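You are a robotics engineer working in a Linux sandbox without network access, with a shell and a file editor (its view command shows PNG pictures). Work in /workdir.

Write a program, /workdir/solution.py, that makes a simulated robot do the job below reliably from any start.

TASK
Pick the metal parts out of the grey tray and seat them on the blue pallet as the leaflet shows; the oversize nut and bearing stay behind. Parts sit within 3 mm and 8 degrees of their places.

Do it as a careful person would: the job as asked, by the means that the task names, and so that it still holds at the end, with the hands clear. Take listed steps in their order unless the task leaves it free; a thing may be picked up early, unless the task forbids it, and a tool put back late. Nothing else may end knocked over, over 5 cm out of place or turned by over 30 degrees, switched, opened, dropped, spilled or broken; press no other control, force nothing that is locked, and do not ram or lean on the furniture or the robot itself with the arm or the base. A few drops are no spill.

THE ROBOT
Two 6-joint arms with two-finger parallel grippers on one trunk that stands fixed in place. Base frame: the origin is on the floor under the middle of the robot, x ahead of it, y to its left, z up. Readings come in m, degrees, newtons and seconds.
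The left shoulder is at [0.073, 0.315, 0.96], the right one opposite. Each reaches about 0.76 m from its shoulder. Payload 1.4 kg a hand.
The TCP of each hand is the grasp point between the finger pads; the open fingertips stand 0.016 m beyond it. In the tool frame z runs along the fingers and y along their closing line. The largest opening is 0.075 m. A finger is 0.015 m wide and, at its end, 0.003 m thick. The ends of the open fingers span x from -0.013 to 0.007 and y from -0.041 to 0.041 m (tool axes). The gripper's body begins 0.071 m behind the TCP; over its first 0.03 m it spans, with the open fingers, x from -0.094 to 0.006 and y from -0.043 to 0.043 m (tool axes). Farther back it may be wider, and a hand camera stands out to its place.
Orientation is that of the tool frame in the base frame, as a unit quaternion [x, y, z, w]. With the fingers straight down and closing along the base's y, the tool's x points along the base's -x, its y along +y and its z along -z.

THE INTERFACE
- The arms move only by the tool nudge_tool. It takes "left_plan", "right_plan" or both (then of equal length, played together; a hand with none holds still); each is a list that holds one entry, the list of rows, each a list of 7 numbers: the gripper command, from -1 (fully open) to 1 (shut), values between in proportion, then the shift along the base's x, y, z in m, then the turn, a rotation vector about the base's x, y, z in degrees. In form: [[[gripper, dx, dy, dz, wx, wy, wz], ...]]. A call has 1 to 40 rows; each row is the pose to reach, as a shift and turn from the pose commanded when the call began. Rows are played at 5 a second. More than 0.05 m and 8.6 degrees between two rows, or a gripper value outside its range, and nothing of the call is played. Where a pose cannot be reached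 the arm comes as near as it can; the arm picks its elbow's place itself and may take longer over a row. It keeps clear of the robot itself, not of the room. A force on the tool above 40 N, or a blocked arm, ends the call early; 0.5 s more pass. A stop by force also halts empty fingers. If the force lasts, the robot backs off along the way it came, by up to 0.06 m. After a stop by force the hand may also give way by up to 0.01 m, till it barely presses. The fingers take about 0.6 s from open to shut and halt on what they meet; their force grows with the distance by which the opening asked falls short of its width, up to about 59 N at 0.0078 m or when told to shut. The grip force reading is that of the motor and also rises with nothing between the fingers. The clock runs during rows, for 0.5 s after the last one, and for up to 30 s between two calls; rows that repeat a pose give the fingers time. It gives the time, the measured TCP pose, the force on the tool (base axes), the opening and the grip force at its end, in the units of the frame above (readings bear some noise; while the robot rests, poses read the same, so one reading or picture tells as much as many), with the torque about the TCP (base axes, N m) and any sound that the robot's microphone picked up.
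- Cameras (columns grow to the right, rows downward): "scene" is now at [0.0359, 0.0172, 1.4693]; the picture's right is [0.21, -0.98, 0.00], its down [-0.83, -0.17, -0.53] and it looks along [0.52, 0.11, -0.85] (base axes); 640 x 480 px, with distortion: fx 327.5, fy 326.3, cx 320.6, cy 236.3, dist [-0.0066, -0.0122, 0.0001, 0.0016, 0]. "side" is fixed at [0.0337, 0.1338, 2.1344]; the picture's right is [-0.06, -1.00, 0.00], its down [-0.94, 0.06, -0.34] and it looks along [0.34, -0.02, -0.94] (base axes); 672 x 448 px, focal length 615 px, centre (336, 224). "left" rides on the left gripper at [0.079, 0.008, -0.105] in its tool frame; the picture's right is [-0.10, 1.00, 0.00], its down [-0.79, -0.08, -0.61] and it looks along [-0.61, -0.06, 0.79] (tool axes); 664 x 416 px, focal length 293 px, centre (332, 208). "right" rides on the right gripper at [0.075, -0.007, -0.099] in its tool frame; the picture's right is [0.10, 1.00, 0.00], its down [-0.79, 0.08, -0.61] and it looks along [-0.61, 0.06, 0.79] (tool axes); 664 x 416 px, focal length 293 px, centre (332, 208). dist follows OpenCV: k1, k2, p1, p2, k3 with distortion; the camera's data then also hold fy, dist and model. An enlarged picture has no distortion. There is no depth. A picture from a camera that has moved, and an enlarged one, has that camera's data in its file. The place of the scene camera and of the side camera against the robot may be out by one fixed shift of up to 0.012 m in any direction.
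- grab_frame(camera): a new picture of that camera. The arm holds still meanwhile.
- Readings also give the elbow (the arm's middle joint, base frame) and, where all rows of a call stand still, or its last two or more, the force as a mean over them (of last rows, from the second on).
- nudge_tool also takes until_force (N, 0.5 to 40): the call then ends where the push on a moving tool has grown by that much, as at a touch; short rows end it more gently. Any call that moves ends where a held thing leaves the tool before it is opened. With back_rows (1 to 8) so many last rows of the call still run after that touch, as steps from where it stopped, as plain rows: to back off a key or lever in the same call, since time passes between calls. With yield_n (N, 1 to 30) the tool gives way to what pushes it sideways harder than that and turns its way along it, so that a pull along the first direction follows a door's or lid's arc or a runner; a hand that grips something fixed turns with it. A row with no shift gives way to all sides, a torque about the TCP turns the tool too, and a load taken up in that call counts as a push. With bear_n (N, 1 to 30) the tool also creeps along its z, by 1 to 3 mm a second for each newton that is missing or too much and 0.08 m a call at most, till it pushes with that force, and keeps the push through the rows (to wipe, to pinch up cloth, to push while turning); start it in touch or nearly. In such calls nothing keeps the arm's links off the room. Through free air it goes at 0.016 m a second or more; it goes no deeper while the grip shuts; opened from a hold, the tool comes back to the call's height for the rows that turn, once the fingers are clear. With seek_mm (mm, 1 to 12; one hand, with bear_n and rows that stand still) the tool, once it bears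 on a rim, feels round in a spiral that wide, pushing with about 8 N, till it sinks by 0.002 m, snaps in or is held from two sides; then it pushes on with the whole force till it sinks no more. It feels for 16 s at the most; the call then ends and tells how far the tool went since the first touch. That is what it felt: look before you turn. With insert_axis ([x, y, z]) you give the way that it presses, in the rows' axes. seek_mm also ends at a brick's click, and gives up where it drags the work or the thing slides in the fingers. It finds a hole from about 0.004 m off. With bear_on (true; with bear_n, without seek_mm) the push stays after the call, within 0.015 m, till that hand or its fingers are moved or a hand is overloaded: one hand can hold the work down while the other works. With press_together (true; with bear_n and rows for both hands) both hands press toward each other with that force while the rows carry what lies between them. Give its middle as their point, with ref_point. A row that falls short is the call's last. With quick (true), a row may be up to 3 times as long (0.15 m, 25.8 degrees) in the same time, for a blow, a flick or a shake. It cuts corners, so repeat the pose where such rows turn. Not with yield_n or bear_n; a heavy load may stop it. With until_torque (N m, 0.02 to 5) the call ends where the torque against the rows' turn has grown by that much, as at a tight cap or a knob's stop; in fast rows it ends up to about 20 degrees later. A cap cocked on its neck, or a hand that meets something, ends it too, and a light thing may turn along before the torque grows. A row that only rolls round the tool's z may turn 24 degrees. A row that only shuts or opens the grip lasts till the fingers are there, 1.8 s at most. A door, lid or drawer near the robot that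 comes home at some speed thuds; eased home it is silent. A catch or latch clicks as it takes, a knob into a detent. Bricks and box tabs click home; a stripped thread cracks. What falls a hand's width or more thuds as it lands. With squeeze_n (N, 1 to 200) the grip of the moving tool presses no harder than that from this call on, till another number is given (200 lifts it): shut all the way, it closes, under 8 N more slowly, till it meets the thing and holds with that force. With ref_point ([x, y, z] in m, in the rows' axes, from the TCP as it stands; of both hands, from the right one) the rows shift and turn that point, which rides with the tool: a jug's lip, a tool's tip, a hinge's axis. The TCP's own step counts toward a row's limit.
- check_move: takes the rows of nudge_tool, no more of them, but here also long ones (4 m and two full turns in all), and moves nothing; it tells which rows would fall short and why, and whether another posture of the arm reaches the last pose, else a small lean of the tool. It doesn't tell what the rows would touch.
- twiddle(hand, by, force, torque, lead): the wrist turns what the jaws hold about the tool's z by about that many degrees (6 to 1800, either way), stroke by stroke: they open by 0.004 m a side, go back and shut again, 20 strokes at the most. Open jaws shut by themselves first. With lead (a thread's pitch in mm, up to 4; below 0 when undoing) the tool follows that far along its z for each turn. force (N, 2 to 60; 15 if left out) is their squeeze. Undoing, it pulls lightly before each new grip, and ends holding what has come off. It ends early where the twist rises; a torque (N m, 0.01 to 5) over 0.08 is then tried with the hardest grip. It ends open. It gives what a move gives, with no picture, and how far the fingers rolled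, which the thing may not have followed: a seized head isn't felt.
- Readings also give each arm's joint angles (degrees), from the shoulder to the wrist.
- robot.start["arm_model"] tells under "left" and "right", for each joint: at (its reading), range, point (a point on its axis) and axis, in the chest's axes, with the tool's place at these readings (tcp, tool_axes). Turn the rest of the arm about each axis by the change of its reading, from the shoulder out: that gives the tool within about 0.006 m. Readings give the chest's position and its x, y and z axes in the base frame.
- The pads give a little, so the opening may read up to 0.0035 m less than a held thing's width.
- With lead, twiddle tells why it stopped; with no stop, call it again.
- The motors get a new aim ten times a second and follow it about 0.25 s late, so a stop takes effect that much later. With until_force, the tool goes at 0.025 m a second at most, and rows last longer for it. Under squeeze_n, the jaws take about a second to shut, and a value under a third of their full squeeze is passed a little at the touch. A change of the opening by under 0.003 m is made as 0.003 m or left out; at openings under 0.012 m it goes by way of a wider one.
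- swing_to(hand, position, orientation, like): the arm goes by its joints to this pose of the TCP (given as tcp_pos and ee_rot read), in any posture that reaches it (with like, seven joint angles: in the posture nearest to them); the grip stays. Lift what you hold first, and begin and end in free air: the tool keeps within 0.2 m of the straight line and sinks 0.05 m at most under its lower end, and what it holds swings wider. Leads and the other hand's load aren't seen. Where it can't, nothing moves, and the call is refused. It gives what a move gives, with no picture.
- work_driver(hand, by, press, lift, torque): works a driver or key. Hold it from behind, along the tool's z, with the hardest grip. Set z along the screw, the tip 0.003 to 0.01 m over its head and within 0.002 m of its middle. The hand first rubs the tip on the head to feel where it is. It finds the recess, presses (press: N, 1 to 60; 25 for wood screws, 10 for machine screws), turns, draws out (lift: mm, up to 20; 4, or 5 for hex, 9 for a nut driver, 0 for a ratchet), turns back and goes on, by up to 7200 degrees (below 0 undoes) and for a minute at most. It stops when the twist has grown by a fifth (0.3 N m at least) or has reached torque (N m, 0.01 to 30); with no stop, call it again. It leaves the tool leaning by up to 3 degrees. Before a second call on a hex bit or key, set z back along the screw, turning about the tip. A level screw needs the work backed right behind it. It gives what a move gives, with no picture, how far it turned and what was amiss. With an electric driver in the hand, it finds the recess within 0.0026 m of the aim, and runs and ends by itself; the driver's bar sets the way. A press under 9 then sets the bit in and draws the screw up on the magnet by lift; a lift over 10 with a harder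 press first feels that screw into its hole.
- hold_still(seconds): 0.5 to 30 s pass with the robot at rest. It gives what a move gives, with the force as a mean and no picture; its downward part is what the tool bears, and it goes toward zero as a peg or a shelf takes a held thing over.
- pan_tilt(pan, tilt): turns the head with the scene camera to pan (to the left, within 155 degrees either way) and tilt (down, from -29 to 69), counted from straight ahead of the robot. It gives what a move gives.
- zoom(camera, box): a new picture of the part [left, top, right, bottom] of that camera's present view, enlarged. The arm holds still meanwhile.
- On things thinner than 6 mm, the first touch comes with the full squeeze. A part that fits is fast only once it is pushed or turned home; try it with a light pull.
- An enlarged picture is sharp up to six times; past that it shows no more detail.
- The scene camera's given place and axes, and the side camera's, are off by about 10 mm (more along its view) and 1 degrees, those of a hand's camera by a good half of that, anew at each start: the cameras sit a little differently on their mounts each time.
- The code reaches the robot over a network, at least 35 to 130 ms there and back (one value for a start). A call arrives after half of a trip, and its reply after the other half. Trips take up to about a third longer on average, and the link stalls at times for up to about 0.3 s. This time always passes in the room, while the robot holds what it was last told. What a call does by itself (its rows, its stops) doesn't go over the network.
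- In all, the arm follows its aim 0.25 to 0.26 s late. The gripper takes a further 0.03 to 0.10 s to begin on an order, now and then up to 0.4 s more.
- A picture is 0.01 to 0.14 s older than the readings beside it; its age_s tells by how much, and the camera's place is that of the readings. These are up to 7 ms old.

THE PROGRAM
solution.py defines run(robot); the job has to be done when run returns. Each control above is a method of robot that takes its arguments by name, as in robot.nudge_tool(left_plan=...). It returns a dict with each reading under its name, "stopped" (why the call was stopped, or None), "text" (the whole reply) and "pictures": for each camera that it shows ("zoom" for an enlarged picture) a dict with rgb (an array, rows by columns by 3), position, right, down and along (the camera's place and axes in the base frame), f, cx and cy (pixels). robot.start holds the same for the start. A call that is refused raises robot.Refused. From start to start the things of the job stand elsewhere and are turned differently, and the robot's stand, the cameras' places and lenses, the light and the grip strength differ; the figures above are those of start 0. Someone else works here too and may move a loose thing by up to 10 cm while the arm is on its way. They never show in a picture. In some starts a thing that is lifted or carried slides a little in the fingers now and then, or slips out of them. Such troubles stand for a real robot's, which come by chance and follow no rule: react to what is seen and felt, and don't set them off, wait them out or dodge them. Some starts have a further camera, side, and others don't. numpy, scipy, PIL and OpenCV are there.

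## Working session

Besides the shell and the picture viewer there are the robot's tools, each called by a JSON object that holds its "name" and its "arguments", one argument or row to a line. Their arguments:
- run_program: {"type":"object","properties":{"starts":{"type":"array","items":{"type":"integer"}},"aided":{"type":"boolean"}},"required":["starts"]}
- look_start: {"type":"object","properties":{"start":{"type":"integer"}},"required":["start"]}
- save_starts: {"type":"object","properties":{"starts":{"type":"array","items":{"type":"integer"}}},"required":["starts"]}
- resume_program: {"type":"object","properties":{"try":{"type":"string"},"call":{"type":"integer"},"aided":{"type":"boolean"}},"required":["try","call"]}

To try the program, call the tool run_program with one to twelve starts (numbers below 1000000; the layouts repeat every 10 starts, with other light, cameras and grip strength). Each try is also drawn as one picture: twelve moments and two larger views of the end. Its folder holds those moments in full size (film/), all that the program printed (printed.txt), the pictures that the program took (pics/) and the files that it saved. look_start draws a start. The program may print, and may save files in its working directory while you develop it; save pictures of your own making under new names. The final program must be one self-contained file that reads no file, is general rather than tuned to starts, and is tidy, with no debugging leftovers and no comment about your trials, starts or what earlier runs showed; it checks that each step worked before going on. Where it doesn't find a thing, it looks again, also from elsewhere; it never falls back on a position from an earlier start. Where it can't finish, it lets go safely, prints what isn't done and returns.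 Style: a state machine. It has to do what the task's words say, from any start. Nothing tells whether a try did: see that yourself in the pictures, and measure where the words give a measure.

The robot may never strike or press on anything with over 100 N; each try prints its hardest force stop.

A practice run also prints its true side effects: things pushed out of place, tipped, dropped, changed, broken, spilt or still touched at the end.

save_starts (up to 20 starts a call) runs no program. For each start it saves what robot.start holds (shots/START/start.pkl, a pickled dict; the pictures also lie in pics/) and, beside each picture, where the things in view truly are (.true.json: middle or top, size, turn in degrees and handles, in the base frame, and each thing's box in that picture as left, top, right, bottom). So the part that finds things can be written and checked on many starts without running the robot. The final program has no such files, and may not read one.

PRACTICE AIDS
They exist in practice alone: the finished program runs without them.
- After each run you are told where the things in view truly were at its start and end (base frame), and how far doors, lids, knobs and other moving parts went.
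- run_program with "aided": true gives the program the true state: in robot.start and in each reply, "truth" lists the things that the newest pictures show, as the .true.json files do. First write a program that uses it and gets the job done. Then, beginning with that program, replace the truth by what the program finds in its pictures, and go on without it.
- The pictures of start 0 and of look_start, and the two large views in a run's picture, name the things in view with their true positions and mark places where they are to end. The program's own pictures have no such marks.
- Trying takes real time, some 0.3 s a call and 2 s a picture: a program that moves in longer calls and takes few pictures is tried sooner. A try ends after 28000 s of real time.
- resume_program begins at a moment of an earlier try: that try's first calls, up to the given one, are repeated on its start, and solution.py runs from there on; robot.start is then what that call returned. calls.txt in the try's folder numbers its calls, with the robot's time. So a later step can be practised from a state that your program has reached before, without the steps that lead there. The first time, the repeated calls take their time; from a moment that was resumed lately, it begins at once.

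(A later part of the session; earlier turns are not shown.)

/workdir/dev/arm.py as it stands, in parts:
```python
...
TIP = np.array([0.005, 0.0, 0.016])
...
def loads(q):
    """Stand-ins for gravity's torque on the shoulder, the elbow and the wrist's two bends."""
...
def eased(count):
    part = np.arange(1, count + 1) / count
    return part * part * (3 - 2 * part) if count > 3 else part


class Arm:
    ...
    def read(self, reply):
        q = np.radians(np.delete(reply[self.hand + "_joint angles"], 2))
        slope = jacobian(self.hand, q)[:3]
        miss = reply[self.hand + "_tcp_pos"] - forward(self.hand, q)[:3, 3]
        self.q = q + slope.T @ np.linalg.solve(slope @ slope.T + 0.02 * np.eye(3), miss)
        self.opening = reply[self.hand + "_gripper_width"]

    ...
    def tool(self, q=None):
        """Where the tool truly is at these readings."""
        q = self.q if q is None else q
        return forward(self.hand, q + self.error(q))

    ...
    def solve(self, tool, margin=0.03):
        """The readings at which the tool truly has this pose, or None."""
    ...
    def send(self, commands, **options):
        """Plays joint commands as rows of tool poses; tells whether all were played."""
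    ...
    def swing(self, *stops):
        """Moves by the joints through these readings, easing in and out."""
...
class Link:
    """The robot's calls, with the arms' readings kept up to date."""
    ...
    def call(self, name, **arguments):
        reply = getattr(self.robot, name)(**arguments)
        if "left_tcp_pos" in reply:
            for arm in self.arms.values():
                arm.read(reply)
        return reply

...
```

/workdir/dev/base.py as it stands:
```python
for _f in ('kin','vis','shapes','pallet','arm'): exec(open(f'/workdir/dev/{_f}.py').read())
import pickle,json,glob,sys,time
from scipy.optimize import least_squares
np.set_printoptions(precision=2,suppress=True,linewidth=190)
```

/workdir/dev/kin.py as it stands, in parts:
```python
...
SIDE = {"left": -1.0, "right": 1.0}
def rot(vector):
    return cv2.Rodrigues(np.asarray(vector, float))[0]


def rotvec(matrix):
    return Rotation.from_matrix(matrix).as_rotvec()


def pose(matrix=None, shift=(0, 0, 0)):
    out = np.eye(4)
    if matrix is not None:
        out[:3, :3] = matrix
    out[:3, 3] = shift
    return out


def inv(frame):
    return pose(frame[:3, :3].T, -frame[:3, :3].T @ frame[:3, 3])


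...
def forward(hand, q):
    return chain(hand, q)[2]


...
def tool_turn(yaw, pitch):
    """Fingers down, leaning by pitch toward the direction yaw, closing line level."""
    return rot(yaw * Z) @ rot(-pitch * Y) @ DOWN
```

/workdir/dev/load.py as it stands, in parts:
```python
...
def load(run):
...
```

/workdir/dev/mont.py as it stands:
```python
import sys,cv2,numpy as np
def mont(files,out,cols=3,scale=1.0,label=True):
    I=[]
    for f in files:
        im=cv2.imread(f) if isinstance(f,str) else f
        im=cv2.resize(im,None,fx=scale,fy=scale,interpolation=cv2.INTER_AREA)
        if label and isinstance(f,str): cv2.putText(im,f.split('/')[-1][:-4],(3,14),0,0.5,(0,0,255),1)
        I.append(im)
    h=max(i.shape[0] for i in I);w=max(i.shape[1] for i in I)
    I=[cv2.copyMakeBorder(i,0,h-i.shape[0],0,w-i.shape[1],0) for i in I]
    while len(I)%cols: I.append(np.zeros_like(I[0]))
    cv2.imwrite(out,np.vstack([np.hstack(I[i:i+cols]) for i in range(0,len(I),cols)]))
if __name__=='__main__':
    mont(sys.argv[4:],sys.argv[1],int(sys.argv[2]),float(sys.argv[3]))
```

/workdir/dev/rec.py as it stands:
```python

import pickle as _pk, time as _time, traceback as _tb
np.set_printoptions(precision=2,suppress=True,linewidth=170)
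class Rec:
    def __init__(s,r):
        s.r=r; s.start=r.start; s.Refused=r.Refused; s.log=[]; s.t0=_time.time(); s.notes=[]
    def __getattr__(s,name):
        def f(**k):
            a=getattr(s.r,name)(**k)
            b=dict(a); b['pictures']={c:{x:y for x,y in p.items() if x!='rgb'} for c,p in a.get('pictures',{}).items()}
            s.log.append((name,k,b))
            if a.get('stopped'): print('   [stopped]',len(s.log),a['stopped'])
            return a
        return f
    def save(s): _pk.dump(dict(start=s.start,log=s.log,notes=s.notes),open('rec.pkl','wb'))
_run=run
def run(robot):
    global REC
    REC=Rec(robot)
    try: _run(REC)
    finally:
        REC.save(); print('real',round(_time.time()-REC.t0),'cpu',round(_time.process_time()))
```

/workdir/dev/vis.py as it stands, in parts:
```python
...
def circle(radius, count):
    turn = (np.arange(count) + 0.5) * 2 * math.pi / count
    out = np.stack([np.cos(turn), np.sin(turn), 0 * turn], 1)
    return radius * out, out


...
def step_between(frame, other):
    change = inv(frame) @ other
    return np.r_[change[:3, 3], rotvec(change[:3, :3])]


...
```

```bash
cd /workdir/dev; export OMP_NUM_THREADS=1; cat > t1.py <<'E'
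exec(open('base.py').read())
for s in range(0,20):
    S=pickle.load(open(f'../shots/{s}/start.pkl','rb'))
    if s==0: print(S.keys()); print(S['arm_model'])
    o=[]
    for h in SIDE:
        q=np.radians(np.delete(S[h+'_joint angles'],2)); o+=list((forward(h,q)[:3,3]-S[h+'_tcp_pos'])*1000)
    print(s,np.array(o),S['chest position'],S['chest axes'][0],S['pictures']['left']['f'],S['pictures']['right']['f'],S['pictures']['scene']['f'])
for s in (0,3,4):
    R=pickle.load(open(f'../runs/007_start{s}/rec.pkl','rb'))
    sc=[n for n in R['notes'] if n[0]=='scene'][0]; Ws=sc[1]@sc[2]; print(s,Ws[:3,3],np.degrees(rotvec(Ws[:3,:3])))
    print([ (r['chest position'],r['chest axes'][0]) for n,k,r in R['log'] if 'chest position' in r][::8])
E
python3 t1.py
```

```text
dict_keys(['stopped', 'text', 'time_s', 'left_tcp_pos', 'left_ee_rot', 'left_force', 'left_wrist_torque', 'left_gripper_width', 'left_grasp_force', 'left_joint angles', 'left_elbow', 'right_tcp_pos', 'right_ee_rot', 'right_force', 'right_wrist_torque', 'right_gripper_width', 'right_grasp_force', 'right_joint angles', 'right_elbow', 'chest position', 'chest axes', 'head pan, tilt', 'pictures', 'arm_model'])
{'left': {'at': [-48.71, 4.02, 0.0, 103.98, 71.88, 90.61, -48.58], 'range': [[-148.0, 173.0], [-88.0, 118.0], [0.0, 0.0], [2.0, 175.0], [-88.0, 88.0], [2.0, 178.0], [-118.0, 118.0]], 'point': [[0.06, 0.3, -0.0409], [0.0732, 0.315, 0.0], [0.0732, 0.315, 0.0], [0.0854, 0.3289, 0.2633], [0.2514, 0.518, 0.2447], [0.2776, 0.5478, 0.1708], [0.2513, 0.5184, 0.1354]], 'axis': [[0.0, 0.0, -1.0], [-0.7514, 0.6598, 0.0], [0.0, 0.0, 0.0], [-0.7514, 0.6598, 0.0], [-0.7514, 0.6598, 0.0], [0.6598, 0.7514, 0.002], [0.0067, -0.0086, 0.9999]], 'slides': [False, False, False, False, False, False, False], 'tcp': [0.2064, 0.5194,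 0.0047], 'tool_axes': [[-1.0, -0.0024, 0.0067], [-0.0023, 1.0, 0.0086], [-0.0067, 0.0086, -0.9999]]}, 'right': {'at': [46.94, 22.43, 0.0, 80.8, 76.4, 89.56, 46.59], 'range': [[-148.0, 173.0], [-88.0, 118.0], [0.0, 0.0], [2.0, 175.0], [-88.0, 88.0], [2.0, 178.0], [-118.0, 118.0]], 'point': [[0.06, -0.3, -0.0409], [0.0736, -0.2854, 0.0], [0.0736, -0.2854, 0.0], [0.1424, -0.2118, 0.244], [0.3147, -0.0275, 0.2463], [0.342, 0.0017, 0.1726], [0.315, -0.0268, 0.137]], 'axis': [[0.0, 0.0, 1.0], [-0.7306, 0.6828, 0.0], [0.0, 0.0, 0.0], [-0.7306, 0.6828, 0.0], [-0.7306, 0.6828, 0.0], [-0.6828, -0.7306, -0.0064], [-0.0012, 0.0099, -1.0]], 'slides': [False, False, False, False, False, False, False], 'tcp': [0.2708, -0.0258, 0.0061], 'tool_axes': [[-1.0, -0.006, 0.0011], [-0.006, 0.9999, 0.0099], [-0.0012, 0.0099, -1.0]]}}
0 [-0.15 -0.27  0.12  0.14 -0.19  0.17] [0.0002, 0.0001, 0.96] [1.0, -0.0002, 0.0] 293.2 293.2 327.5
1 [ 0.18  0.31 -0.18  0.21  0.08  0.21] [-0.0001, 0.0001, 0.96] [1.0, 0.0, 0.0] 293.2 293.2 320.8
2 [ 0.18 -0.01  0.11 -0.11  0.1  -0.09] [0.0001, -0.0001, 0.9602] [1.0, 0.0, 0.0] 293.2 293.2 299.6
3 [-0.44 -0.23 -0.18 -0.13  0.03 -0.03] [-0.0001, 0.0, 0.9601] [1.0, -0.0002, 0.0] 293.2 293.2 304.4
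4 [-0.07 -0.02 -0.19  0.04  0.61 -0.16] [0.0001, -0.0, 0.9601] [1.0, -0.0002, 0.0] 293.2 293.2 323.2
5 [-0.11  0.21  0.3   0.11 -0.08  0.16] [-0.0, 0.0001, 0.9602] [1.0, 0.0, 0.0] 293.2 293.2 331.9
6 [-0.22  0.16  0.    0.01  0.21  0.22] [-0.0001, 0.0, 0.9598] [1.0, 0.0, 0.0] 293.2 293.2 285.9
7 [-0.04 -0.01  0.12  0.11 -0.01  0.12] [0.0001, -0.0001, 0.9601] [1.0, -0.0002, 0.0] 293.2 293.2 307.2
8 [ 0.01  0.04  0.04 -0.39 -0.24 -0.33] [-0.0, -0.0, 0.96] [1.0, -0.0002, 0.0] 293.2 293.2 278.8
9 [-0.03 -0.03  0.    0.19 -0.06  0.13] [0.0001, 0.0001, 0.9601] [1.0, -0.0002, 0.0] 293.2 293.2 339.6
10 [-0.01  0.14 -0.21  0.13  0.48 -0.01] [-0.0002, 0.0002, 0.9601] [1.0, -0.0002, 0.0] 293.2 293.2 297.0
11 [ 0.18 -0.07 -0.1  -0.06  0.19 -0.35] [0.0001, -0.0, 0.96] [1.0, 0.0, 0.0] 293.2 293.2 279.4
12 [-0.11 -0.02 -0.02  0.41  0.05 -0.03] [-0.0, -0.0, 0.9601] [1.0, 0.0, 0.0] 293.2 293.2 295.9
13 [-0.27  0.01  0.07 -0.2   0.24 -0.36] [0.0001, -0.0001, 0.96] [1.0, -0.0002, 0.0] 293.2 293.2 289.8
14 [-0.27  0.14  0.28  0.05  0.38  0.45] [-0.0, 0.0001, 0.96] [1.0, -0.0002, 0.0] 293.2 293.2 349.2
15 [ 0.17  0.32 -0.15 -0.24 -0.3  -0.21] [-0.0001, 0.0001, 0.9601] [1.0, 0.0, 0.0] 293.2 293.2 296.4
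16 [ 0.1  -0.1  -0.01  0.17  0.1  -0.16] [0.0001, 0.0002, 0.9599] [1.0, 0.0, 0.0] 293.2 293.2 289.2
17 [-0.27 -0.07 -0.21  0.   -0.04  0.07] [-0.0001, -0.0002, 0.9599] [1.0, -0.0002, 0.0] 293.2 293.2 279.0
18 [-0.05  0.04  0.08  0.2  -0.3  -0.13] [-0.0001, -0.0, 0.96] [1.0, -0.0002, 0.0] 293.2 293.2 333.6
19 [-0.62  0.11 -0.12  0.06  0.05 -0.13] [0.0003, -0.0001, 0.9599] [1.0, -0.0002, 0.0] 293.2 293.2 304.7
0 [ 0.51 -0.11  0.79] [  0.7    0.08 -42.7 ]
[([0.0002, 0.0001, 0.96], [1.0, 0.0, 0.0]), ([0.0002, 0.0001, 0.96], [1.0, 0.0, 0.0]), ([0.0002, 0.0001, 0.96], [1.0, 0.0, 0.0]), ([0.0002, 0.0001, 0.96], [1.0, 0.0, 0.0])]
3 [ 0.42 -0.42  0.76] [ 0.02  0.83 92.7 ]
[([-0.0001, 0.0, 0.9601], [1.0, 0.0, 0.0]), ([-0.0001, 0.0, 0.9601], [1.0, 0.0, 0.0]), ([-0.0001, 0.0, 0.9601], [1.0, 0.0, 0.0])]
4 [ 0.51 -0.29  0.77] [ -0.92   0.98 170.96]
[([0.0001, -0.0, 0.9601], [1.0, 0.0, 0.0]), ([0.0001, -0.0, 0.9601], [1.0, 0.0, 0.0]), ([0.0001, -0.0, 0.9601], [1.0, 0.0, 0.0]), ([0.0001, -0.0, 0.9601], [1.0, 0.0, 0.0])]
```

```bash
cd /workdir/dev; export OMP_NUM_THREADS=1; cat > cal3.py <<'E'
exec(open('base.py').read())
def skew(t): return np.array([[0,-t[2],t[1]],[t[2],0,-t[0]],[-t[1],t[0],0]])
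for s,W0 in ((0,(.513,-.117,-43)),(3,(.433,-.393,93)),(4,(.517,-.282,170))):
    R=pickle.load(open(f'../runs/007_start{s}/rec.pkl','rb'))
    obs=[n[1:] for n in R['notes'] if n[0]=='cal']
    H={'left':0,'right':1}; K=26
    for mode in ('none','focal','base','mount','all'):
      on=lambda m,v: v if mode in(m,'all') else 1e-6
      def res(x,show=False):
        W=pose(rot((np.radians(W0[2])+x[3])*Z),np.array([W0[0],W0[1],.765])+x[:3]); out=[x[:4]/[.0004,.0004,.0002,.005]]
        for h,i in H.items():
            p=x[4+K*i:][:K]; out+= [p[:6]/.04,p[6:12]/.02,p[12:15]/.012,p[15:18]/on('mount',.01) if mode in('mount',) else p[15:18]/.001,p[18:19]/on('focal',.03),p[19:22]/on('base',.02),p[22:24]/on('base',.02),p[24:26]/on('focal',.02)]
        for h,q,M,F,cov,share,cmd in obs:
            p=x[4+K*H[h]:][:K]
            F=F.copy(); F[2,3]*=1+p[18]
            Mm=pose(shift=TIP)@pose(rot(p[12:15]),p[15:18])@pose(shift=-TIP)@M
            b=np.array([.06,-.3*SIDE[h],.9])
            C=pose(shift=b+p[19:22])@pose(rot([p[22],p[23],0]))@pose(shift=-b)@forward(h,q+p[:6]+p[6:12]*loads(q))@Mm
            st=step_between(F,inv(C)@W)
            T=inv(W)@C@inv(Mm); A=np.eye(6); A[:3,3:]=skew(T[:3,3])
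            S=4*cov+A@np.diag([.0007**2]*3+[.003**2]*3)@A.T
            out.append(np.linalg.solve(np.linalg.cholesky(S),st))
        return np.concatenate(out)
      r=least_squares(res,np.zeros(4+2*K),x_scale=.01); x=r.x
      print('start',s,'mode',mode,'chi2',(r.fun**2).sum().round(1),len(obs)*6,x[:3]*1000)
      for h,i in H.items():
        p=x[4+K*i:][:K]; print('   ',h,np.degrees(p[:6]),np.degrees(p[7:11]),np.degrees(p[12:15]),p[15:18]*1000,'f%',(p[18]*100).round(2),'base',p[19:22]*1000,np.degrees(p[22:24]))
E
python3 cal3.py
```

```text
start 0 mode none chi2 73.7 108 [-0.01 -0.02  0.  ]
    left [-0.12 -0.06  0.07  0.67  0.33  1.46] [0.37 0.57 0.3  0.05] [ 0.3  -0.19 -0.16] [ 0.19  0.07 -0.09] f% -0.0 base [-0. -0. -0.] [ 0. -0.]
    right [ 1.13 -0.82  0.82 -0.99  2.81  1.12] [ 0.57 -0.38  0.45  0.18] [0.46 0.11 0.09] [ 1.56  0.02 -0.43] f% -0.0 base [0. 0. 0.] [-0. -0.]
start 0 mode focal chi2 69.4 108 [-0.03 -0.    0.  ]
    left [-0.14  0.06  0.1   0.55  0.3   1.49] [ 0.27  0.63  0.02 -0.36] [ 0.28 -0.1  -0.14] [-0.22 -0.    0.1 ] f% -0.44 base [ 0. -0. -0.] [ 0. -0.]
    right [ 1.12 -0.63  0.86 -1.14  2.8   1.13] [ 0.39 -0.32 -0.04 -0.28] [0.45 0.19 0.04] [0.34 0.14 0.05] f% -0.92 base [0. 0. 0.] [-0. -0.]
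start 0 mode base chi2 46.7 108 [-0. -0.  0.]
    left [-0.06 -0.11 -0.2   0.82 -0.19  1.87] [ 0.27  0.72  0.46 -0.34] [ 0.49  0.11 -0.24] [ 0.14  0.17 -0.18] f% -0.0 base [ 2.44  1.98 -2.26] [ 0.64 -0.78]
    right [ 0.67 -0.53  1.32 -0.99  2.17  0.76] [ 0.82 -0.3   0.58  0.58] [0.24 0.06 0.11] [ 1.51 -0.11 -0.32] f% -0.0 base [ 2.32  2.6  -0.85] [-0.36 -0.99]
start 0 mode mount chi2 69.8 108 [-0.02 -0.    0.  ]
    left [-0.13 -0.03  0.05  0.63  0.32  1.47] [ 0.35  0.56  0.25 -0.1 ] [ 0.3  -0.15 -0.14] [ 0.48  0.13 -0.34] f% -0.0 base [-0. -0. -0.] [ 0. -0.]
    right [ 1.11 -0.66  0.85 -1.11  2.79  1.1 ] [ 0.44 -0.45  0.09 -0.26] [0.48 0.17 0.1 ] [ 1.97  0.11 -1.72] f% 0.0 base [0. 0. 0.] [-0. -0.]
start 0 mode all chi2 43.4 108 [-0. -0.  0.]
    left [-0.03 -0.16 -0.07  0.72 -0.21  1.9 ] [ 0.22  0.72  0.3  -0.57] [ 0.48  0.12 -0.23] [-0.05  0.14 -0.04] f% -0.3 base [ 2.91  2.02 -1.94] [ 0.7  -0.71]
    right [ 0.66 -0.57  1.26 -0.99  2.17  0.8 ] [ 0.68 -0.28  0.14  0.1 ] [0.24 0.14 0.07] [0.29 0.   0.05] f% -0.9 base [ 2.26  2.62 -1.68] [-0.43 -0.82]
start 3 mode none chi2 127.8 72 [-0.68  0.18  0.  ]
    left [ 0.26 -0.42  0.99 -0.42 -0.1   0.4 ] [-0.5  -0.13  0.05  1.99] [ 0.12 -0.42  0.03] [ 0.76 -0.17 -0.28] f% -0.0 base [-0.  0. -0.] [ 0. -0.]
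    right [ 0.01  2.25 -2.68  3.06 -1.9  -2.71] [-1.39  0.8   0.79 -2.1 ] [ 0.27  1.04 -0.2 ] [-0.1  -0.06  0.93] f% 0.0 base [ 0. -0.  0.] [0. 0.]
start 3 mode focal chi2 123.1 72 [-0.67  0.19 -0.  ]
    left [ 0.26  0.2   0.38 -0.51 -0.09  0.45] [-0.52 -0.12 -0.09  1.2 ] [ 0.14 -0.24  0.06] [ 0.13 -0.26 -0.  ] f% -0.82 base [-0. -0. -0.] [ 0. -0.]
    right [ 0.01  2.24 -2.91  3.31 -1.89 -2.74] [-1.36  0.78  1.02 -1.83] [ 0.27  1.   -0.17] [ 0.99 -0.14  0.54] f% 0.67 base [ 0. -0.  0.] [ 0. -0.]
start 3 mode base chi2 48.0 72 [-0.01  0.    0.  ]
    left [ 0.02  0.07  0.01  0.02 -0.31  0.39] [-0.31 -0.1   0.01  1.82] [ 0.19 -0.28  0.  ] [ 0.52 -0.09 -0.32] f% -0.0 base [-1.09  0.2  -2.  ] [ 0.   -0.29]
    right [-0.08 -0.38  0.75  3.29 -1.52 -3.03] [0.99 0.   1.11 0.26] [ 0.31  0.56 -0.08] [ 0.54 -0.47  0.18] f% -0.0 base [17.18 -3.25 -6.05] [ 0.21 -0.43]
start 3 mode mount chi2 120.5 72 [-0.69  0.21 -0.02]
    left [ 0.22  0.23  0.05 -0.35 -0.09  0.32] [-0.46 -0.09  0.02  1.1 ] [ 0.14 -0.17 -0.03] [ 3.38 -0.58 -2.23] f% -0.0 base [ 0. -0. -0.] [ 0. -0.]
    right [-0.01  2.23 -3.43  3.83 -1.89 -2.71] [-1.36  0.77  1.42 -1.62] [ 0.27  0.94 -0.23] [ 0.29 -0.03  4.47] f% 0.0 base [ 0. -0.  0.] [0. 0.]
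start 3 mode all chi2 45.0 72 [-0.01  0.    0.  ]
    left [-0.33 -0.34  0.09  0.22 -0.38  0.21] [-0.27 -0.1  -0.15  1.15] [ 0.4  -0.24  0.08] [ 0.08 -0.23 -0.04] f% -1.04 base [-1.29 -5.47 -4.68] [ 0.21 -0.28]
    right [-0.09 -0.48  0.81  3.27 -1.52 -3.01] [ 1.01 -0.01  1.05  0.17] [ 0.31  0.57 -0.09] [ 0.18 -0.44  0.26] f% -0.23 base [17.34 -3.29 -6.47] [ 0.22 -0.38]
start 4 mode none chi2 169.6 108 [ 0.42  0.27 -0.01]
    left [-0.97  2.18 -1.93  2.63 -0.04 -5.26] [-0.29  1.33  0.82  0.39] [0.06 0.26 0.22] [-1.13  0.62 -0.69] f% -0.0 base [ 0. -0.  0.] [ 0. -0.]
    right [ 0.09 -3.68  4.47 -4.43  0.38  2.6 ] [ 2.6  -0.22  0.36  1.96] [-0.22 -0.2   0.35] [ 0.96 -0.31 -0.91] f% -0.0 base [-0. -0. -0.] [ 0. -0.]
start 4 mode focal chi2 159.1 108 [ 0.34  0.26 -0.01]
    left [-0.95  2.24 -1.95  2.6  -0.03 -5.22] [-0.33  1.34  0.76  0.25] [0.05 0.3  0.23] [-1.25  0.6  -0.61] f% -0.14 base [ 0. -0.  0.] [ 0. -0.]
    right [ 0.08 -3.57  4.86 -4.89  0.37  2.61] [ 2.4  -0.14 -0.17  1.48] [-0.23 -0.15  0.31] [-1.37 -0.19 -0.25] f% -1.38 base [-0.  0. -0.] [ 0. -0.]
start 4 mode base chi2 66.2 108 [ 0. -0.  0.]
    left [-0.21  1.39  0.12  2.55 -0.75 -4.23] [0.26 0.14 0.65 1.14] [-0.01 -0.    0.36] [ 0.55  0.05 -0.31] f% -0.0 base [14.61  1.53  0.16] [ 0.1  -1.24]
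    right [-0.36 -0.15 -0.78 -2.66  0.53  2.41] [ 0.48 -0.01  0.16  0.39] [-0.23  0.09  0.32] [ 1.06 -0.26 -0.28] f% -0.0 base [-15.25   3.64  -2.02] [ 0.27 -0.3 ]
start 4 mode mount chi2 154.0 108 [0.47 0.17 0.04]
    left [-0.99  2.01 -0.51  1.77 -0.06 -5.15] [-0.14  0.8   0.81  0.83] [ 0.07 -0.02  0.45] [-4.4   1.5  -5.15] f% -0.0 base [ 0. -0.  0.] [ 0. -0.]
    right [ 0.09 -3.47  5.33 -5.47  0.39  2.82] [ 2.5  -0.16 -0.16  1.26] [-0.21 -0.1   0.25] [ 0.6  -0.43 -6.15] f% -0.0 base [-0. -0. -0.] [ 0. -0.]
start 4 mode all chi2 63.4 108 [-0. -0.  0.]
    left [-0.21  1.21  0.23  2.36 -0.69 -4.19] [0.14 0.16 0.54 0.62] [0.05 0.06 0.41] [ 0.17 -0.08 -0.06] f% -0.57 base [14.89  0.81  0.27] [ 0.32 -1.04]
    right [-0.42 -0.39 -0.62 -2.69  0.54  2.37] [ 0.5  -0.02 -0.06  0.22] [-0.24  0.1   0.3 ] [ 0.25 -0.22 -0.11] f% -0.5 base [-14.69   4.14  -2.92] [ 0.28 -0.18]
```

```bash
cd /workdir/dev; export OMP_NUM_THREADS=1; cat > t2.py <<'E'
exec(open('base.py').read())
for s in (0,3,4):
    R=pickle.load(open(f'../runs/007_start{s}/rec.pkl','rb'))
    obs=[n[1:] for n in R['notes'] if n[0]=='cal']
    for h in ('right',):
      print(s,h)
      for o in obs:
        if o[0]==h: print(np.degrees(o[1]).round(),np.degrees(o[6]-o[1]),loads(o[1])[1:5])
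print(R['log'][5][2]['text'])
E
python3 t2.py; python3 mont.py /tmp/a.png 4 0.5 ../shots/{0,1,2,3,4,5,6,7,8,9,12,15}/pics/000_scene.png
```

```text
0 right
[ 19.   9. 110.  33.  76. -23.] [ 0.4   0.33  0.62 -0.96 -0.41 -0.2 ] [-0.26  0.15  0.45  0.21]
[28. 19. 89. 50. 95. 12.] [ 0.33  0.83 -0.79  0.44  0.48  0.63] [-0.08  0.16  0.37 -0.08]
[ 18.   8. 109.  34.  79. -18.] [-0.36  0.64  0.48 -0.65 -0.56 -0.49] [-0.26  0.16  0.47  0.16]
[ 19.  19.  92.  47.  79. -26.] [ 0.27  0.54 -0.62  0.49 -0.14 -0.26] [-0.09  0.15  0.36  0.18]
[21. 40. 59. 69. 93. 15.] [ 0.14  1.41 -1.27  0.73  0.5   0.33] [ 0.19  0.11  0.21 -0.05]
[ 24.  44.  57.  76.  82. -71.] [ 0.23  0.79 -0.32  0.37 -0.47 -0.57] [0.2  0.06 0.05 0.14]
[ 20.  38.  60.  71.  84. -26.] [-0.21  0.55  0.4  -0.42  0.3   0.45] [0.15 0.1  0.2  0.1 ]
[ 33.  39.  66.  78. 115.  98.] [0.21 0.74 0.28 0.25 0.47 0.46] [ 0.12  0.03 -0.06 -0.42]
[ 22.  39.  67.  77.  98. 105.] [-0.26  0.75  0.16 -0.19 -0.39  0.57] [ 0.11  0.04 -0.04 -0.14]
3 right
[-31.  16.  95.  58.  78. -49.] [ 0.28  1.   -0.18 -0.04 -0.63 -0.55] [-0.18  0.09  0.18  0.21]
[-31.  38.  67.  81.  88.  14.] [-0.14  0.79 -0.6   0.46  0.41  0.3 ] [ 0.09  0.01 -0.12  0.03]
[-16.  35.  70.  77.  91. -26.] [ 0.47  0.64  0.32 -0.3   0.39 -0.38] [ 0.06  0.04 -0.04 -0.02]
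[-11.  26.  75.  76.  95.  51.] [ 0.32  0.19  0.43 -0.13  0.35  0.37] [-0.05  0.07  0.06 -0.08]
[  0.  11.  99.  68. 111.  79.] [ 0.44  0.51  0.53 -0.53  0.81  0.51] [-0.31  0.06  0.05 -0.35]
[ -1.  10.  99.  72. 110.  90.] [-0.29  0.73  0.03  0.48 -0.25  0.41] [-0.34  0.04 -0.01 -0.34]
[-21.  14. 106.  49.  81. -36.] [-0.27  0.58  0.41 -0.59 -0.57 -0.35] [-0.25  0.07  0.19  0.15]
[-23.   9. 101.  69.  94.  65.] [-0.2   0.19 -0.19  0.14  0.48  0.36] [-0.34  0.05  0.03 -0.07]
[ -23.   30.   77.   77.   79. -107.] [ 0.05  0.62 -0.45  0.39 -0.42 -0.52] [-0.02  0.03 -0.06  0.19]
4 right
[-12.  20.  85.  74.  72. -84.] [ 0.28  0.72 -0.68 -0.13 -0.43 -0.48] [-0.16  0.06  0.03  0.31]
[-2. 16. 88. 62. 93.  9.] [ 0.14  0.68  0.13 -0.26  0.28  0.43] [-0.17  0.12  0.24 -0.04]
[ -4.  39.  65.  71.  77. -69.] [-0.23  0.62 -0.61  0.4  -0.52 -0.64] [0.15 0.07 0.08 0.23]
[-11.  37.  67.  72.  79. 112.] [-0.21  0.49  0.03  0.1   0.23  0.49] [0.12 0.07 0.06 0.19]
[ 20.  22.  79.  73. 112.  72.] [ 0.11  0.38  0.44  0.31  0.3  -0.54] [-0.11  0.08  0.1  -0.37]
[ 11.  31.  73.  79.  96. -70.] [-0.08  0.34 -0.41  0.05 -0.36 -0.37] [ 0.01  0.04 -0.05 -0.1 ]
[-3. 48. 51. 82. 90. 95.] [-0.23  0.66 -0.57 -0.05 -0.44  0.34] [ 0.24  0.04 -0.01  0.01]
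[ 1. 27. 76. 68. 95. 29.] [ 0.09 -0.86  0.73 -0.54  0.43 -0.45] [-0.01  0.1   0.15 -0.08]
[-4. 28. 87. 62. 96. 62.] [ 0.01  0.73  0.26 -0.26  0.45  0.58] [-0.03  0.05  0.05 -0.1 ]
time_s: 8.6
left_tcp_pos: [0.2189, 0.5052, 1.0208]
left_ee_rot: [-0.434, 0.9, 0.026, 0.041]
left_force: [1.8, 0.0, 2.2]
left_wrist_torque: [0.06, 0.05, -0.01]
left_gripper_width: 0.075
left_grasp_force: 0.0
left_joint angles: [-51.8, 2.4, 0.0, 92.0, 80.0, 90.6, -0.3]
left_elbow: [0.079, 0.3249, 1.2239]
right_tcp_pos: [0.2493, -0.1035, 1.0045]
right_ee_rot: [-0.003, 1.0, -0.003, -0.009]
right_force: [0.5, 0.6, -0.7]
right_wrist_torque: [-0.02, 0.01, -0.02]
right_gripper_width: 0.075
right_grasp_force: 0.0
right_joint angles: [39.9, 8.3, 0.0, 90.3, 82.4, 89.5, 39.6]
right_elbow: [0.104, -0.2628, 1.221]
left joints allow a turn about the tool's z of: [120.0, -120.0]
chest position: [0.0001, -0.0, 0.9601]
chest axes: [[1.0, 0.0, 0.0], [0.0, 1.0, 0.0], [0.0, 0.0, 1.0]]
head pan, tilt: [-11.8, 52.5]
```

View /tmp/a.png

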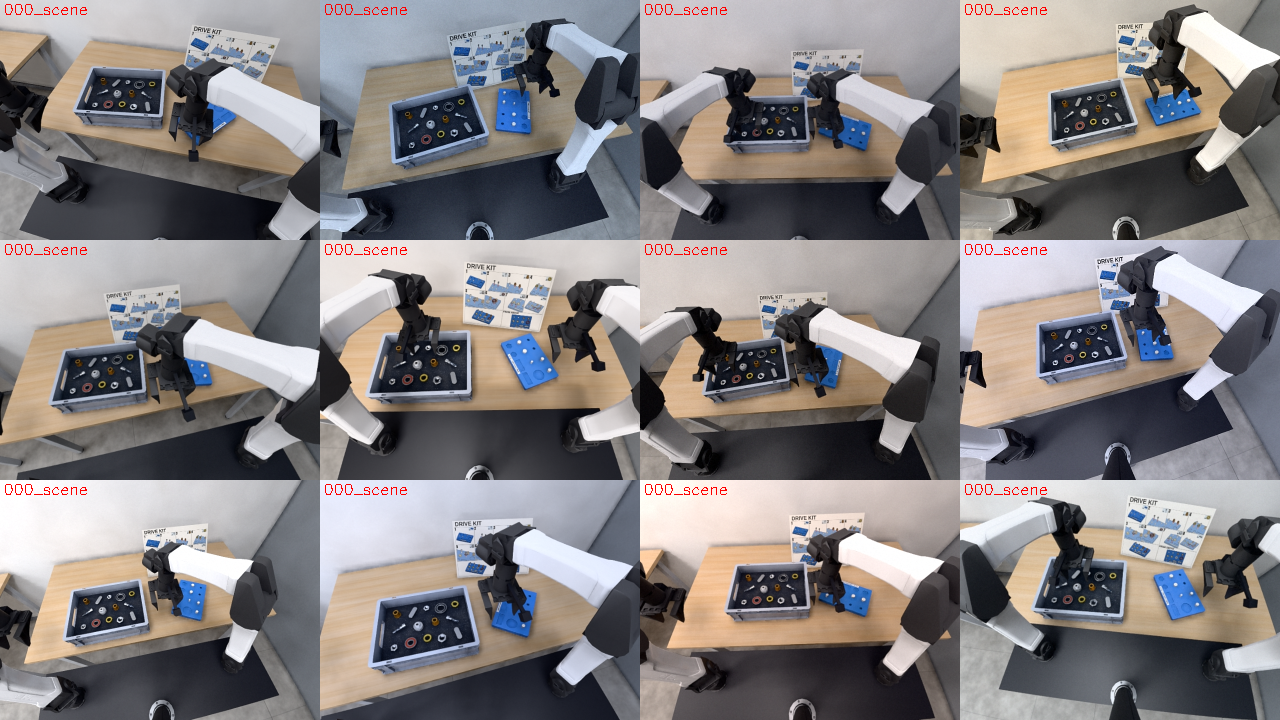

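```bash
cd /workdir/dev; cat > exp4.py <<'E'
def run(robot):
    link=Link(robot); arm=link.arms['right']
    q0=np.radians([-10,12,85,60,90,0])
    link.arms['left'].swing(np.radians([-52,2,92,80,90,0]))
    arm.swing(np.radians([-10,0,90,65,90,0]),q0)
    base=arm.command.copy(); sg=np.array([1,1,-1,1,1,1])
    for k in list(range(0,14))+list(range(14,-16,-1))+list(range(-16,14)):
        arm.send([base+np.radians(.1*k)*sg]); REC.notes.append(('step',arm.command,arm.q))
    for i in range(3):
        link.call('hold_still',seconds=1.0); REC.notes.append(('hold',arm.command,arm.q))
    for back,n in((2.5,2),(2.5,4),(4,6)):
      for k in(0,0,.1,.2,.3,.4,.5):
        t=base+np.radians(k)*sg; b=t-np.radians(back)*sg*[.5,1,1,.7,.7,.7]
        arm.send([b,b]+[b+(t-b)*(i+1)/n for i in range(n)]); REC.notes.append(('re',arm.command,arm.q))
E
cat kin.py vis.py shapes.py pallet.py arm.py exp4.py rec.py > ../solution.py
```

```text
(no output)
```

{"name": "run_program", "arguments": {
  "starts": [2,5]
}}

```text
start 2: the program ran to its end; ended at 107 s after 100 calls; force stops 0; side effects: none; picture: runs/008_start2/film.png
truly, at the start (base frame, m): kit pallet middle [0.468, -0.264, 0.761], turned 64.0 degrees; cap screw middle [0.491, 0.262, 0.812], turned 9.0 degrees; cap screw middle [0.489, 0.036, 0.812], turned -14.0 degrees; bronze bush middle [0.566, 0.275, 0.817], turned -89.0 degrees; bronze bush middle [0.494, 0.111, 0.817], turned -89.0 degrees; shaft collar middle [0.567, 0.015, 0.811], turned 111.0 degrees; shaft collar middle [0.423, 0.146, 0.811], turned -14.0 degrees; toothed pulley middle [0.487, 0.183, 0.817], turned -89.0 degrees; ball bearing middle [0.417, 0.212, 0.811], turned -89.0 degrees; steel nut middle [0.571, 0.146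, 0.811], turned -75.0 degrees; steel nut middle [0.41, 0.276, 0.811], turned -48.0 degrees; parallel key middle [0.561, 0.205, 0.81], turned -27.0 degrees; parallel key middle [0.421, 0.022, 0.81], turned 15.0 degrees; oversize nut middle [0.41, 0.088, 0.813], turned -69.0 degrees; grey picking tray middle [0.485, 0.147, 0.799], turned 1.0 degrees; oversize bearing middle [0.558, 0.081, 0.811], turned -89.0 degrees
truly, at the end (base frame, m): kit pallet middle [0.468, -0.264, 0.761], turned 64.0 degrees; cap screw middle [0.491, 0.262, 0.812], turned 9.0 degrees; cap screw middle [0.489, 0.036, 0.812], turned -14.0 degrees; bronze bush middle [0.566, 0.275, 0.817], turned -89.0 degrees; bronze bush middle [0.494, 0.111, 0.817], turned -89.0 degrees; shaft collar middle [0.567, 0.015, 0.811], turned 111.0 degrees; shaft collar middle [0.423, 0.146, 0.811], turned -14.0 degrees; toothed pulley middle [0.487, 0.183, 0.817], turned -89.0 degrees; ball bearing middle [0.417, 0.212, 0.811], turned -89.0 degrees; steel nut middle [0.571, 0.146, 0.811], turned -75.0 degrees; steel nut middle [0.41, 0.276, 0.811], turned -48.0 degrees; parallel key middle [0.561, 0.205, 0.81], turned -27.0 degrees; parallel key middle [0.421, 0.022, 0.81], turned 15.0 degrees; leaflet middle [0.792, -0.174, 0.873], turned -89.0 degrees
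real 42 cpu 1

start 5: the program ran to its end; ended at 105 s after 100 calls; force stops 0; side effects: none; picture: runs/008_start5/film.png
truly, at the start (base frame, m): kit pallet middle [0.419, -0.241, 0.761], turned -160.0 degrees; cap screw middle [0.374, 0.344, 0.812], turned 10.0 degrees; cap screw middle [0.375, 0.118, 0.812], turned -13.0 degrees; bronze bush middle [0.448, 0.359, 0.817], turned -89.0 degrees; bronze bush middle [0.378, 0.193, 0.817], turned -89.0 degrees; shaft collar middle [0.452, 0.099, 0.811], turned 111.0 degrees; shaft collar middle [0.307, 0.228, 0.811], turned -14.0 degrees; toothed pulley middle [0.37, 0.265, 0.817], turned -89.0 degrees; ball bearing middle [0.3, 0.294, 0.811], turned -89.0 degrees; steel nut middle [0.455, 0.229, 0.811], turned -75.0 degrees; steel nut middle [0.292, 0.357, 0.811], turned -48.0 degrees; parallel key middle [0.444, 0.289, 0.81], turned -27.0 degrees; parallel key middle [0.306, 0.104, 0.81], turned 15.0 degrees; oversize nut middle [0.295, 0.169, 0.813], turned -69.0 degrees; oversize bearing middle [0.443, 0.165, 0.811], turned -89.0 degrees; grey picking tray middle [0.369, 0.229, 0.799], turned 1.0 degrees
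truly, at the end (base frame, m): kit pallet middle [0.419, -0.241, 0.761], turned -160.0 degrees; cap screw middle [0.374, 0.344, 0.812], turned 10.0 degrees; cap screw middle [0.375, 0.118, 0.812], turned -13.0 degrees; bronze bush middle [0.448, 0.359, 0.817], turned -89.0 degrees; bronze bush middle [0.378, 0.193, 0.817], turned -89.0 degrees; shaft collar middle [0.452, 0.099, 0.811], turned 111.0 degrees; shaft collar middle [0.307, 0.228, 0.811], turned -14.0 degrees; toothed pulley middle [0.37, 0.265, 0.817], turned -89.0 degrees; ball bearing middle [0.3, 0.294, 0.811], turned -89.0 degrees; steel nut middle [0.455, 0.229, 0.811], turned -75.0 degrees; steel nut middle [0.292, 0.357, 0.811], turned -48.0 degrees; parallel key middle [0.444, 0.289, 0.81], turned -27.0 degrees; parallel key middle [0.306, 0.104, 0.81], turned 15.0 degrees; grey picking tray middle [0.369, 0.229, 0.799], turned 1.0 degrees; leaflet middle [0.72, -0.14, 0.873], turned -99.0 degrees; oversize nut middle [0.295, 0.169, 0.813], turned -69.0 degrees
real 42 cpu 1
```

```bash
cd /workdir/dev; export OMP_NUM_THREADS=1; cat > t2.py <<'E'
exec(open('base.py').read())
def plot(series,w=420,h=300,lim=None):
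    im=np.full((h,w,3),255,'u1'); A=np.vstack(series); lo,hi=(A.min(0),A.max(0)) if lim is None else lim
    for g in np.arange(np.ceil(lo[1]*2)/2,hi[1],.5): y=int(h-10-(g-lo[1])/(hi[1]-lo[1])*(h-20)); cv2.line(im,(0,y),(w,y),(220,220,220))
    for s,c in zip(series,[(0,0,0),(0,0,255),(255,0,0)]):
        p=((s-lo)/(hi-lo+1e-9)*[w-20,-(h-20)]+[10,h-10]).astype(int); cv2.polylines(im,[p.astype('i4')],False,c)
        for a in p: cv2.circle(im,tuple(map(int,a)),2,c,-1)
    return im
from mont import mont
ims=[]
D=[pickle.load(open(f'../runs/008_start{s}/rec.pkl','rb'))['notes'] for s in (2,5)]
for j in range(6):
    S=[]
    for N in D:
        c=np.degrees([n[1] for n in N if n[0]!='re']); q=np.degrees([n[2] for n in N if n[0]!='re']); t=np.arange(len(c))
        if not S: S.append(np.c_[t,c[:,j]-c[0,j]])
        S.append(np.c_[t,q[:,j]-c[0,j]])
    ims.append(plot(S))
mont(ims,'/tmp/a.png',3,1)
for N in D:
    for n in N:
        if n[0]=='re': print(np.degrees(n[1]-n[2]))
    print()
E
python3 t2.py
```

```text
[ 0.54  0.29 -0.31  0.28  0.29  0.68]
[ 0.52  0.29 -0.35  0.34  0.3   0.28]
[ 0.34  0.27 -0.16  0.24  0.29  0.28]
[ 0.33  0.56 -0.76  0.66  0.4   0.38]
[ 0.39  0.44 -0.53  0.4   0.21  0.18]
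[ 0.38  0.77 -1.03  0.68  0.31  0.28]
[ 0.54  0.61 -0.73  0.51  0.49  0.38]
[ 0.54  0.48 -0.44  0.36  0.59  0.58]
[ 0.72  0.51 -0.59  0.35  0.3   0.68]
[ 0.41  0.46 -0.34  0.17  0.3   0.68]
[ 0.54  0.64 -0.78  0.35  0.53  0.57]
[ 0.45  0.48 -0.43  0.37  0.38  0.58]
[ 0.44  0.75 -0.77  0.45  0.49  0.38]
[ 0.4   0.44 -0.54  0.38  0.11  0.38]
[ 0.3   0.73 -1.03  0.61  0.31  0.68]
[ 0.31  0.84 -1.11  0.91  0.2   0.38]
[ 0.65  0.67 -0.56  0.24  0.68  0.58]
[ 0.5   0.91 -1.09  0.66  0.41  0.68]
[ 0.3   0.65 -0.82  0.6   0.31  0.48]
[ 0.46  0.95 -1.26  0.76  0.38  0.69]
[ 0.56  0.88 -0.92  0.48  0.48  0.79]

[ 0.37  0.83 -0.75  0.48  0.2   0.42]
[ 0.38  0.83 -0.61  0.42  0.39  0.52]
[ 0.42  0.96 -0.95  0.26  0.28  0.42]
[ 0.61  0.71 -0.57  0.28  0.48  0.72]
[ 0.26  0.53 -0.29  0.15  0.06  0.33]
[ 0.41  0.85 -0.73  0.49  0.38  0.52]
[ 0.47  0.75 -0.67  0.55  0.2   0.52]
[ 0.54  0.62 -0.62  0.52  0.46  0.72]
[ 0.42  0.58 -0.53  0.47  0.57  0.72]
[ 0.19  0.47 -0.44  0.37  0.09  0.32]
[ 0.34  0.43 -0.48  0.25  0.47  0.42]
[ 0.5   0.34 -0.25  0.18  0.68  0.52]
[ 0.32  0.52 -0.36  0.28  0.27  0.32]
[ 0.43  0.78 -0.84  0.56  0.37  0.52]
[ 0.37  0.69 -0.73  0.57  0.4   0.52]
[ 0.34  0.37 -0.33  0.28  0.27  0.62]
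[ 0.5   0.98 -1.14  0.85  0.49  0.62]
[ 0.28  0.84 -1.08  0.95  0.19  0.42]
[ 0.3   0.44 -0.57  0.55  0.19  0.52]
[ 0.56  0.44 -0.56  0.27  0.56  0.63]
[ 0.39  0.44 -0.26  0.16  0.29  0.52]
```

View /tmp/a.png

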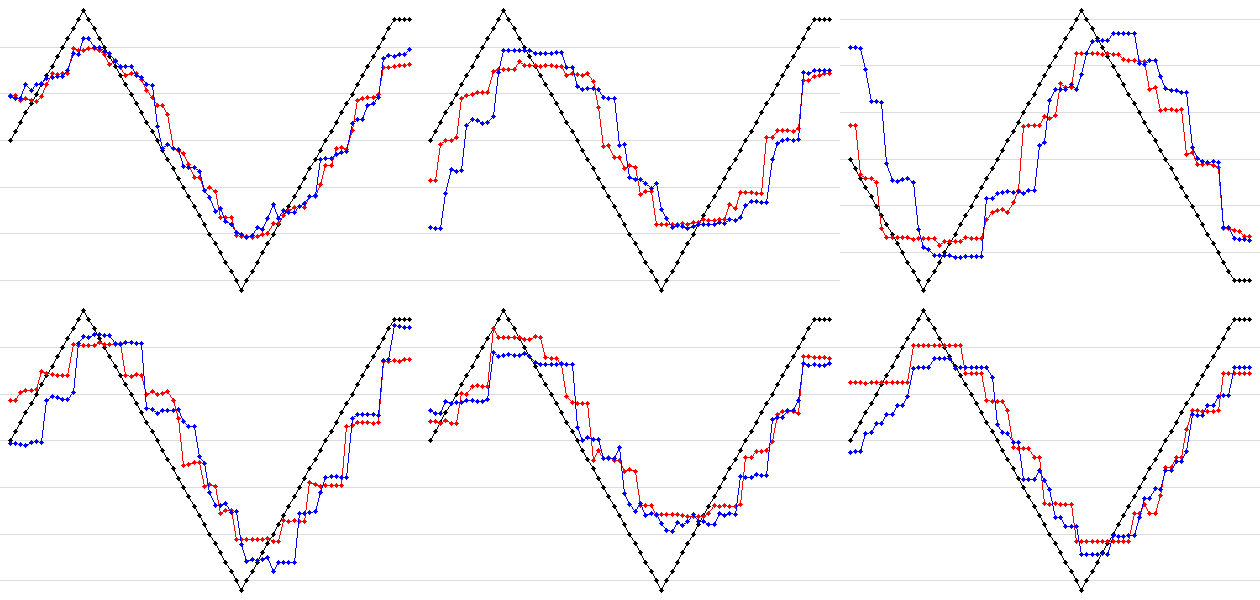

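```bash
cd /workdir/dev; export OMP_NUM_THREADS=1; cat > t3.py <<'E'
exec(open('t2.py').read().split('ims=[]')[0])
D=[pickle.load(open(f'../runs/008_start{s}/rec.pkl','rb'))['notes'] for s in (2,5)]
T0=forward('right',D[0][0][1])
def ts(q):
    T=forward('right',q); return np.r_[(T[:3,3]-T0[:3,3])*1000/4,np.degrees(rotvec(T[:3,:3]@T0[:3,:3].T))]
ims=[]
for j in range(6):
    S=[]
    for N in D:
        c=np.array([ts(n[1]) for n in N if n[0]!='re']); q=np.array([ts(n[2]) for n in N if n[0]!='re']); t=np.arange(len(c))
        if not S: S.append(np.c_[t,c[:,j]])
        S.append(np.c_[t,q[:,j]])
    ims.append(plot(S))
mont(ims,'/tmp/a.png',3,1)
for N in D:
    for n in N:
        if n[0]=='re': print((ts(n[1])-ts(n[2]))*[4,4,4,1,1,1])
    print()
E
python3 t3.py
```

```text
[ 0.84  3.21 -0.44  0.05  0.25 -0.2 ]
[ 0.6   2.74 -0.35 -0.11  0.32  0.14]
[ 0.11  1.66 -1.07 -0.09  0.37 -0.03]
[ 0.74  1.21 -0.16 -0.13  0.49 -0.18]
[ 1.03  1.98 -0.37 -0.07  0.33  0.14]
[ 1.91  1.53 -0.04 -0.11  0.44  0.  ]
[ 1.47  2.22 -0.48 -0.23  0.44 -0.01]
[ 0.92  2.22 -1.06 -0.23  0.46 -0.23]
[ 1.93  4.14 -0.42  0.04  0.27 -0.03]
[ 1.35  2.18 -1.27  0.04  0.28 -0.33]
[ 2.36  2.09 -0.19 -0.23  0.25 -0.2 ]
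[ 0.87  2.23 -1.04 -0.05  0.42 -0.24]
[ 1.86  1.49 -1.06 -0.22  0.47 -0.11]
[ 1.23  2.46 -0.26  0.09  0.26  0.01]
[ 2.1   1.24  0.3   0.04  0.3  -0.45]
[ 1.3   1.53 -0.28  0.08  0.64 -0.12]
[ 2.11  2.46 -1.46 -0.33  0.41 -0.16]
[ 2.46  2.24 -0.61 -0.02  0.49 -0.29]
[ 1.32  1.27 -0.26 -0.02  0.42 -0.26]
[ 2.67  2.07  0.03 -0.01  0.44 -0.32]
[ 2.61  2.51 -1.12 -0.06  0.45 -0.35]

[ 1.81  1.95 -1.7   0.09  0.56 -0.09]
[ 1.47  1.54 -2.39 -0.04  0.66 -0.26]
[ 3.57  1.67 -1.27 -0.04  0.28 -0.08]
[ 2.03  2.9  -1.72 -0.08  0.45 -0.24]
[ 1.18  1.61 -2.    0.14  0.38 -0.07]
[ 1.66  1.79 -1.97 -0.04  0.63 -0.22]
[ 1.31  2.78 -1.67  0.12  0.61 -0.09]
[ 1.15  2.68 -1.1  -0.05  0.54 -0.31]
[ 0.77  1.61 -1.35 -0.14  0.57 -0.47]
[ 0.69  1.18 -0.97  0.11  0.38 -0.14]
[ 1.28  0.99 -0.4  -0.23  0.24 -0.24]
[ 0.74  1.66 -0.99 -0.37  0.34 -0.25]
[ 0.84  1.48 -1.69 -0.05  0.46 -0.08]
[ 1.72  1.92 -1.04 -0.05  0.53 -0.2 ]
[ 1.18  1.56 -1.05 -0.06  0.55 -0.26]
[ 0.69  1.9  -0.86  0.06  0.32 -0.34]
[ 1.87  2.08 -0.95 -0.07  0.72 -0.27]
[ 0.98  1.45 -0.49  0.11  0.7  -0.19]
[ 0.49  1.77 -0.28  0.1   0.41 -0.26]
[ 1.72  2.35 -0.08 -0.24  0.2  -0.23]
[ 1.03  2.05 -1.58 -0.01  0.35 -0.2 ]
```

View /tmp/a.png

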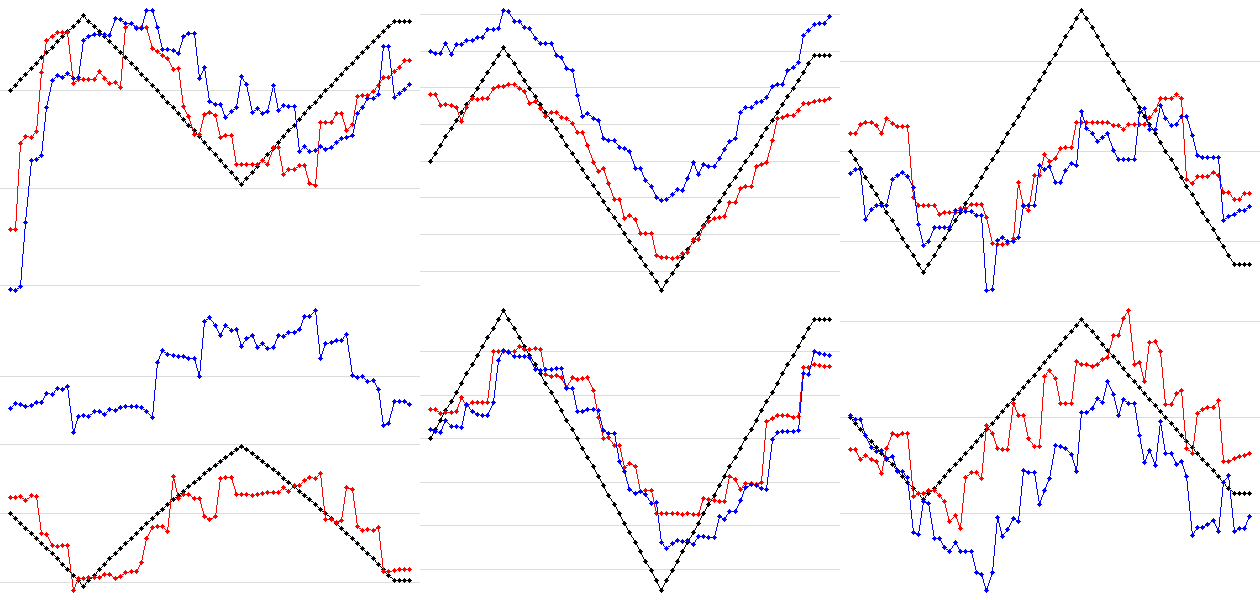

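```bash
cd /workdir/dev; cat > exp4.py <<'E'
def run(robot):
    link=Link(robot); arm=link.arms['right']; rng=np.random.default_rng(1)
    link.arms['left'].swing(np.radians([-52,2,92,80,90,0]))
    fr=np.radians([.38,.7,.55,.42,.38,.46]); st=dict(bias=np.zeros(6),way=np.zeros(6))
    def go(path,dead,gain):
        cmds=[]; last=arm.q
        for q in path:
            mv=np.abs(q-last)>dead
            st['way']=np.where(mv,np.sign(q-last),st['way']); last=np.where(mv,q,last)
            cmds.append(q+st['bias']+st['way']*fr)
        arm.send(cmds); st['bias']+=gain*(path[-1]-arm.q)
    def line(a,b,n): return [a+(b-a)*k for k in eased(n)]
    out={}
    for i in range(24):
        while True:
            az=rng.uniform(-.5,.5); r=rng.uniform(.36,.52); T=pose(tool_turn(az+rng.uniform(-1,1),rng.uniform(0,.45)),[.06+r*math.cos(az),-.3+r*math.sin(az),.9])
            q=arm.solve(T); up=arm.solve(pose(shift=.05*Z)@T); mid=arm.solve(pose(shift=.012*Z)@T); low=arm.solve(pose(shift=-.005*Z)@T)
            if all(v is not None for v in(q,up,mid,low)) and r<.5: break
        mode=i%3; dead=np.radians([.03,.15,.35][mode])*np.array([.5,1,1,1,1,1])
        go(line(arm.q,up,14),dead,0); go(line(arm.q,mid,4),dead,.4)
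        e=[]
        go(line(arm.q,q,2),dead,.6); e.append((arm.tool()-T)[:3,3]*1000)
        for k in range(4):
            go([q],dead,.6); e.append((arm.tool()-T)[:3,3]*1000)
        go(line(arm.q,low,2),dead,.6); e.append((arm.tool()-T)[:3,3]*1000+5*Z)
        out.setdefault(mode,[]).append(e)
    for m,e in out.items():
        e=np.array(e); print(m,'lat',np.sqrt((e[...,:2]**2).sum(-1).mean(0)),'max',np.sqrt((e[...,:2]**2).sum(-1).max(0)),'z',np.sqrt((e[...,2]**2).mean(0)))
E
cat kin.py vis.py shapes.py pallet.py arm.py exp4.py rec.py > ../solution.py
```

```text
(no output)
```

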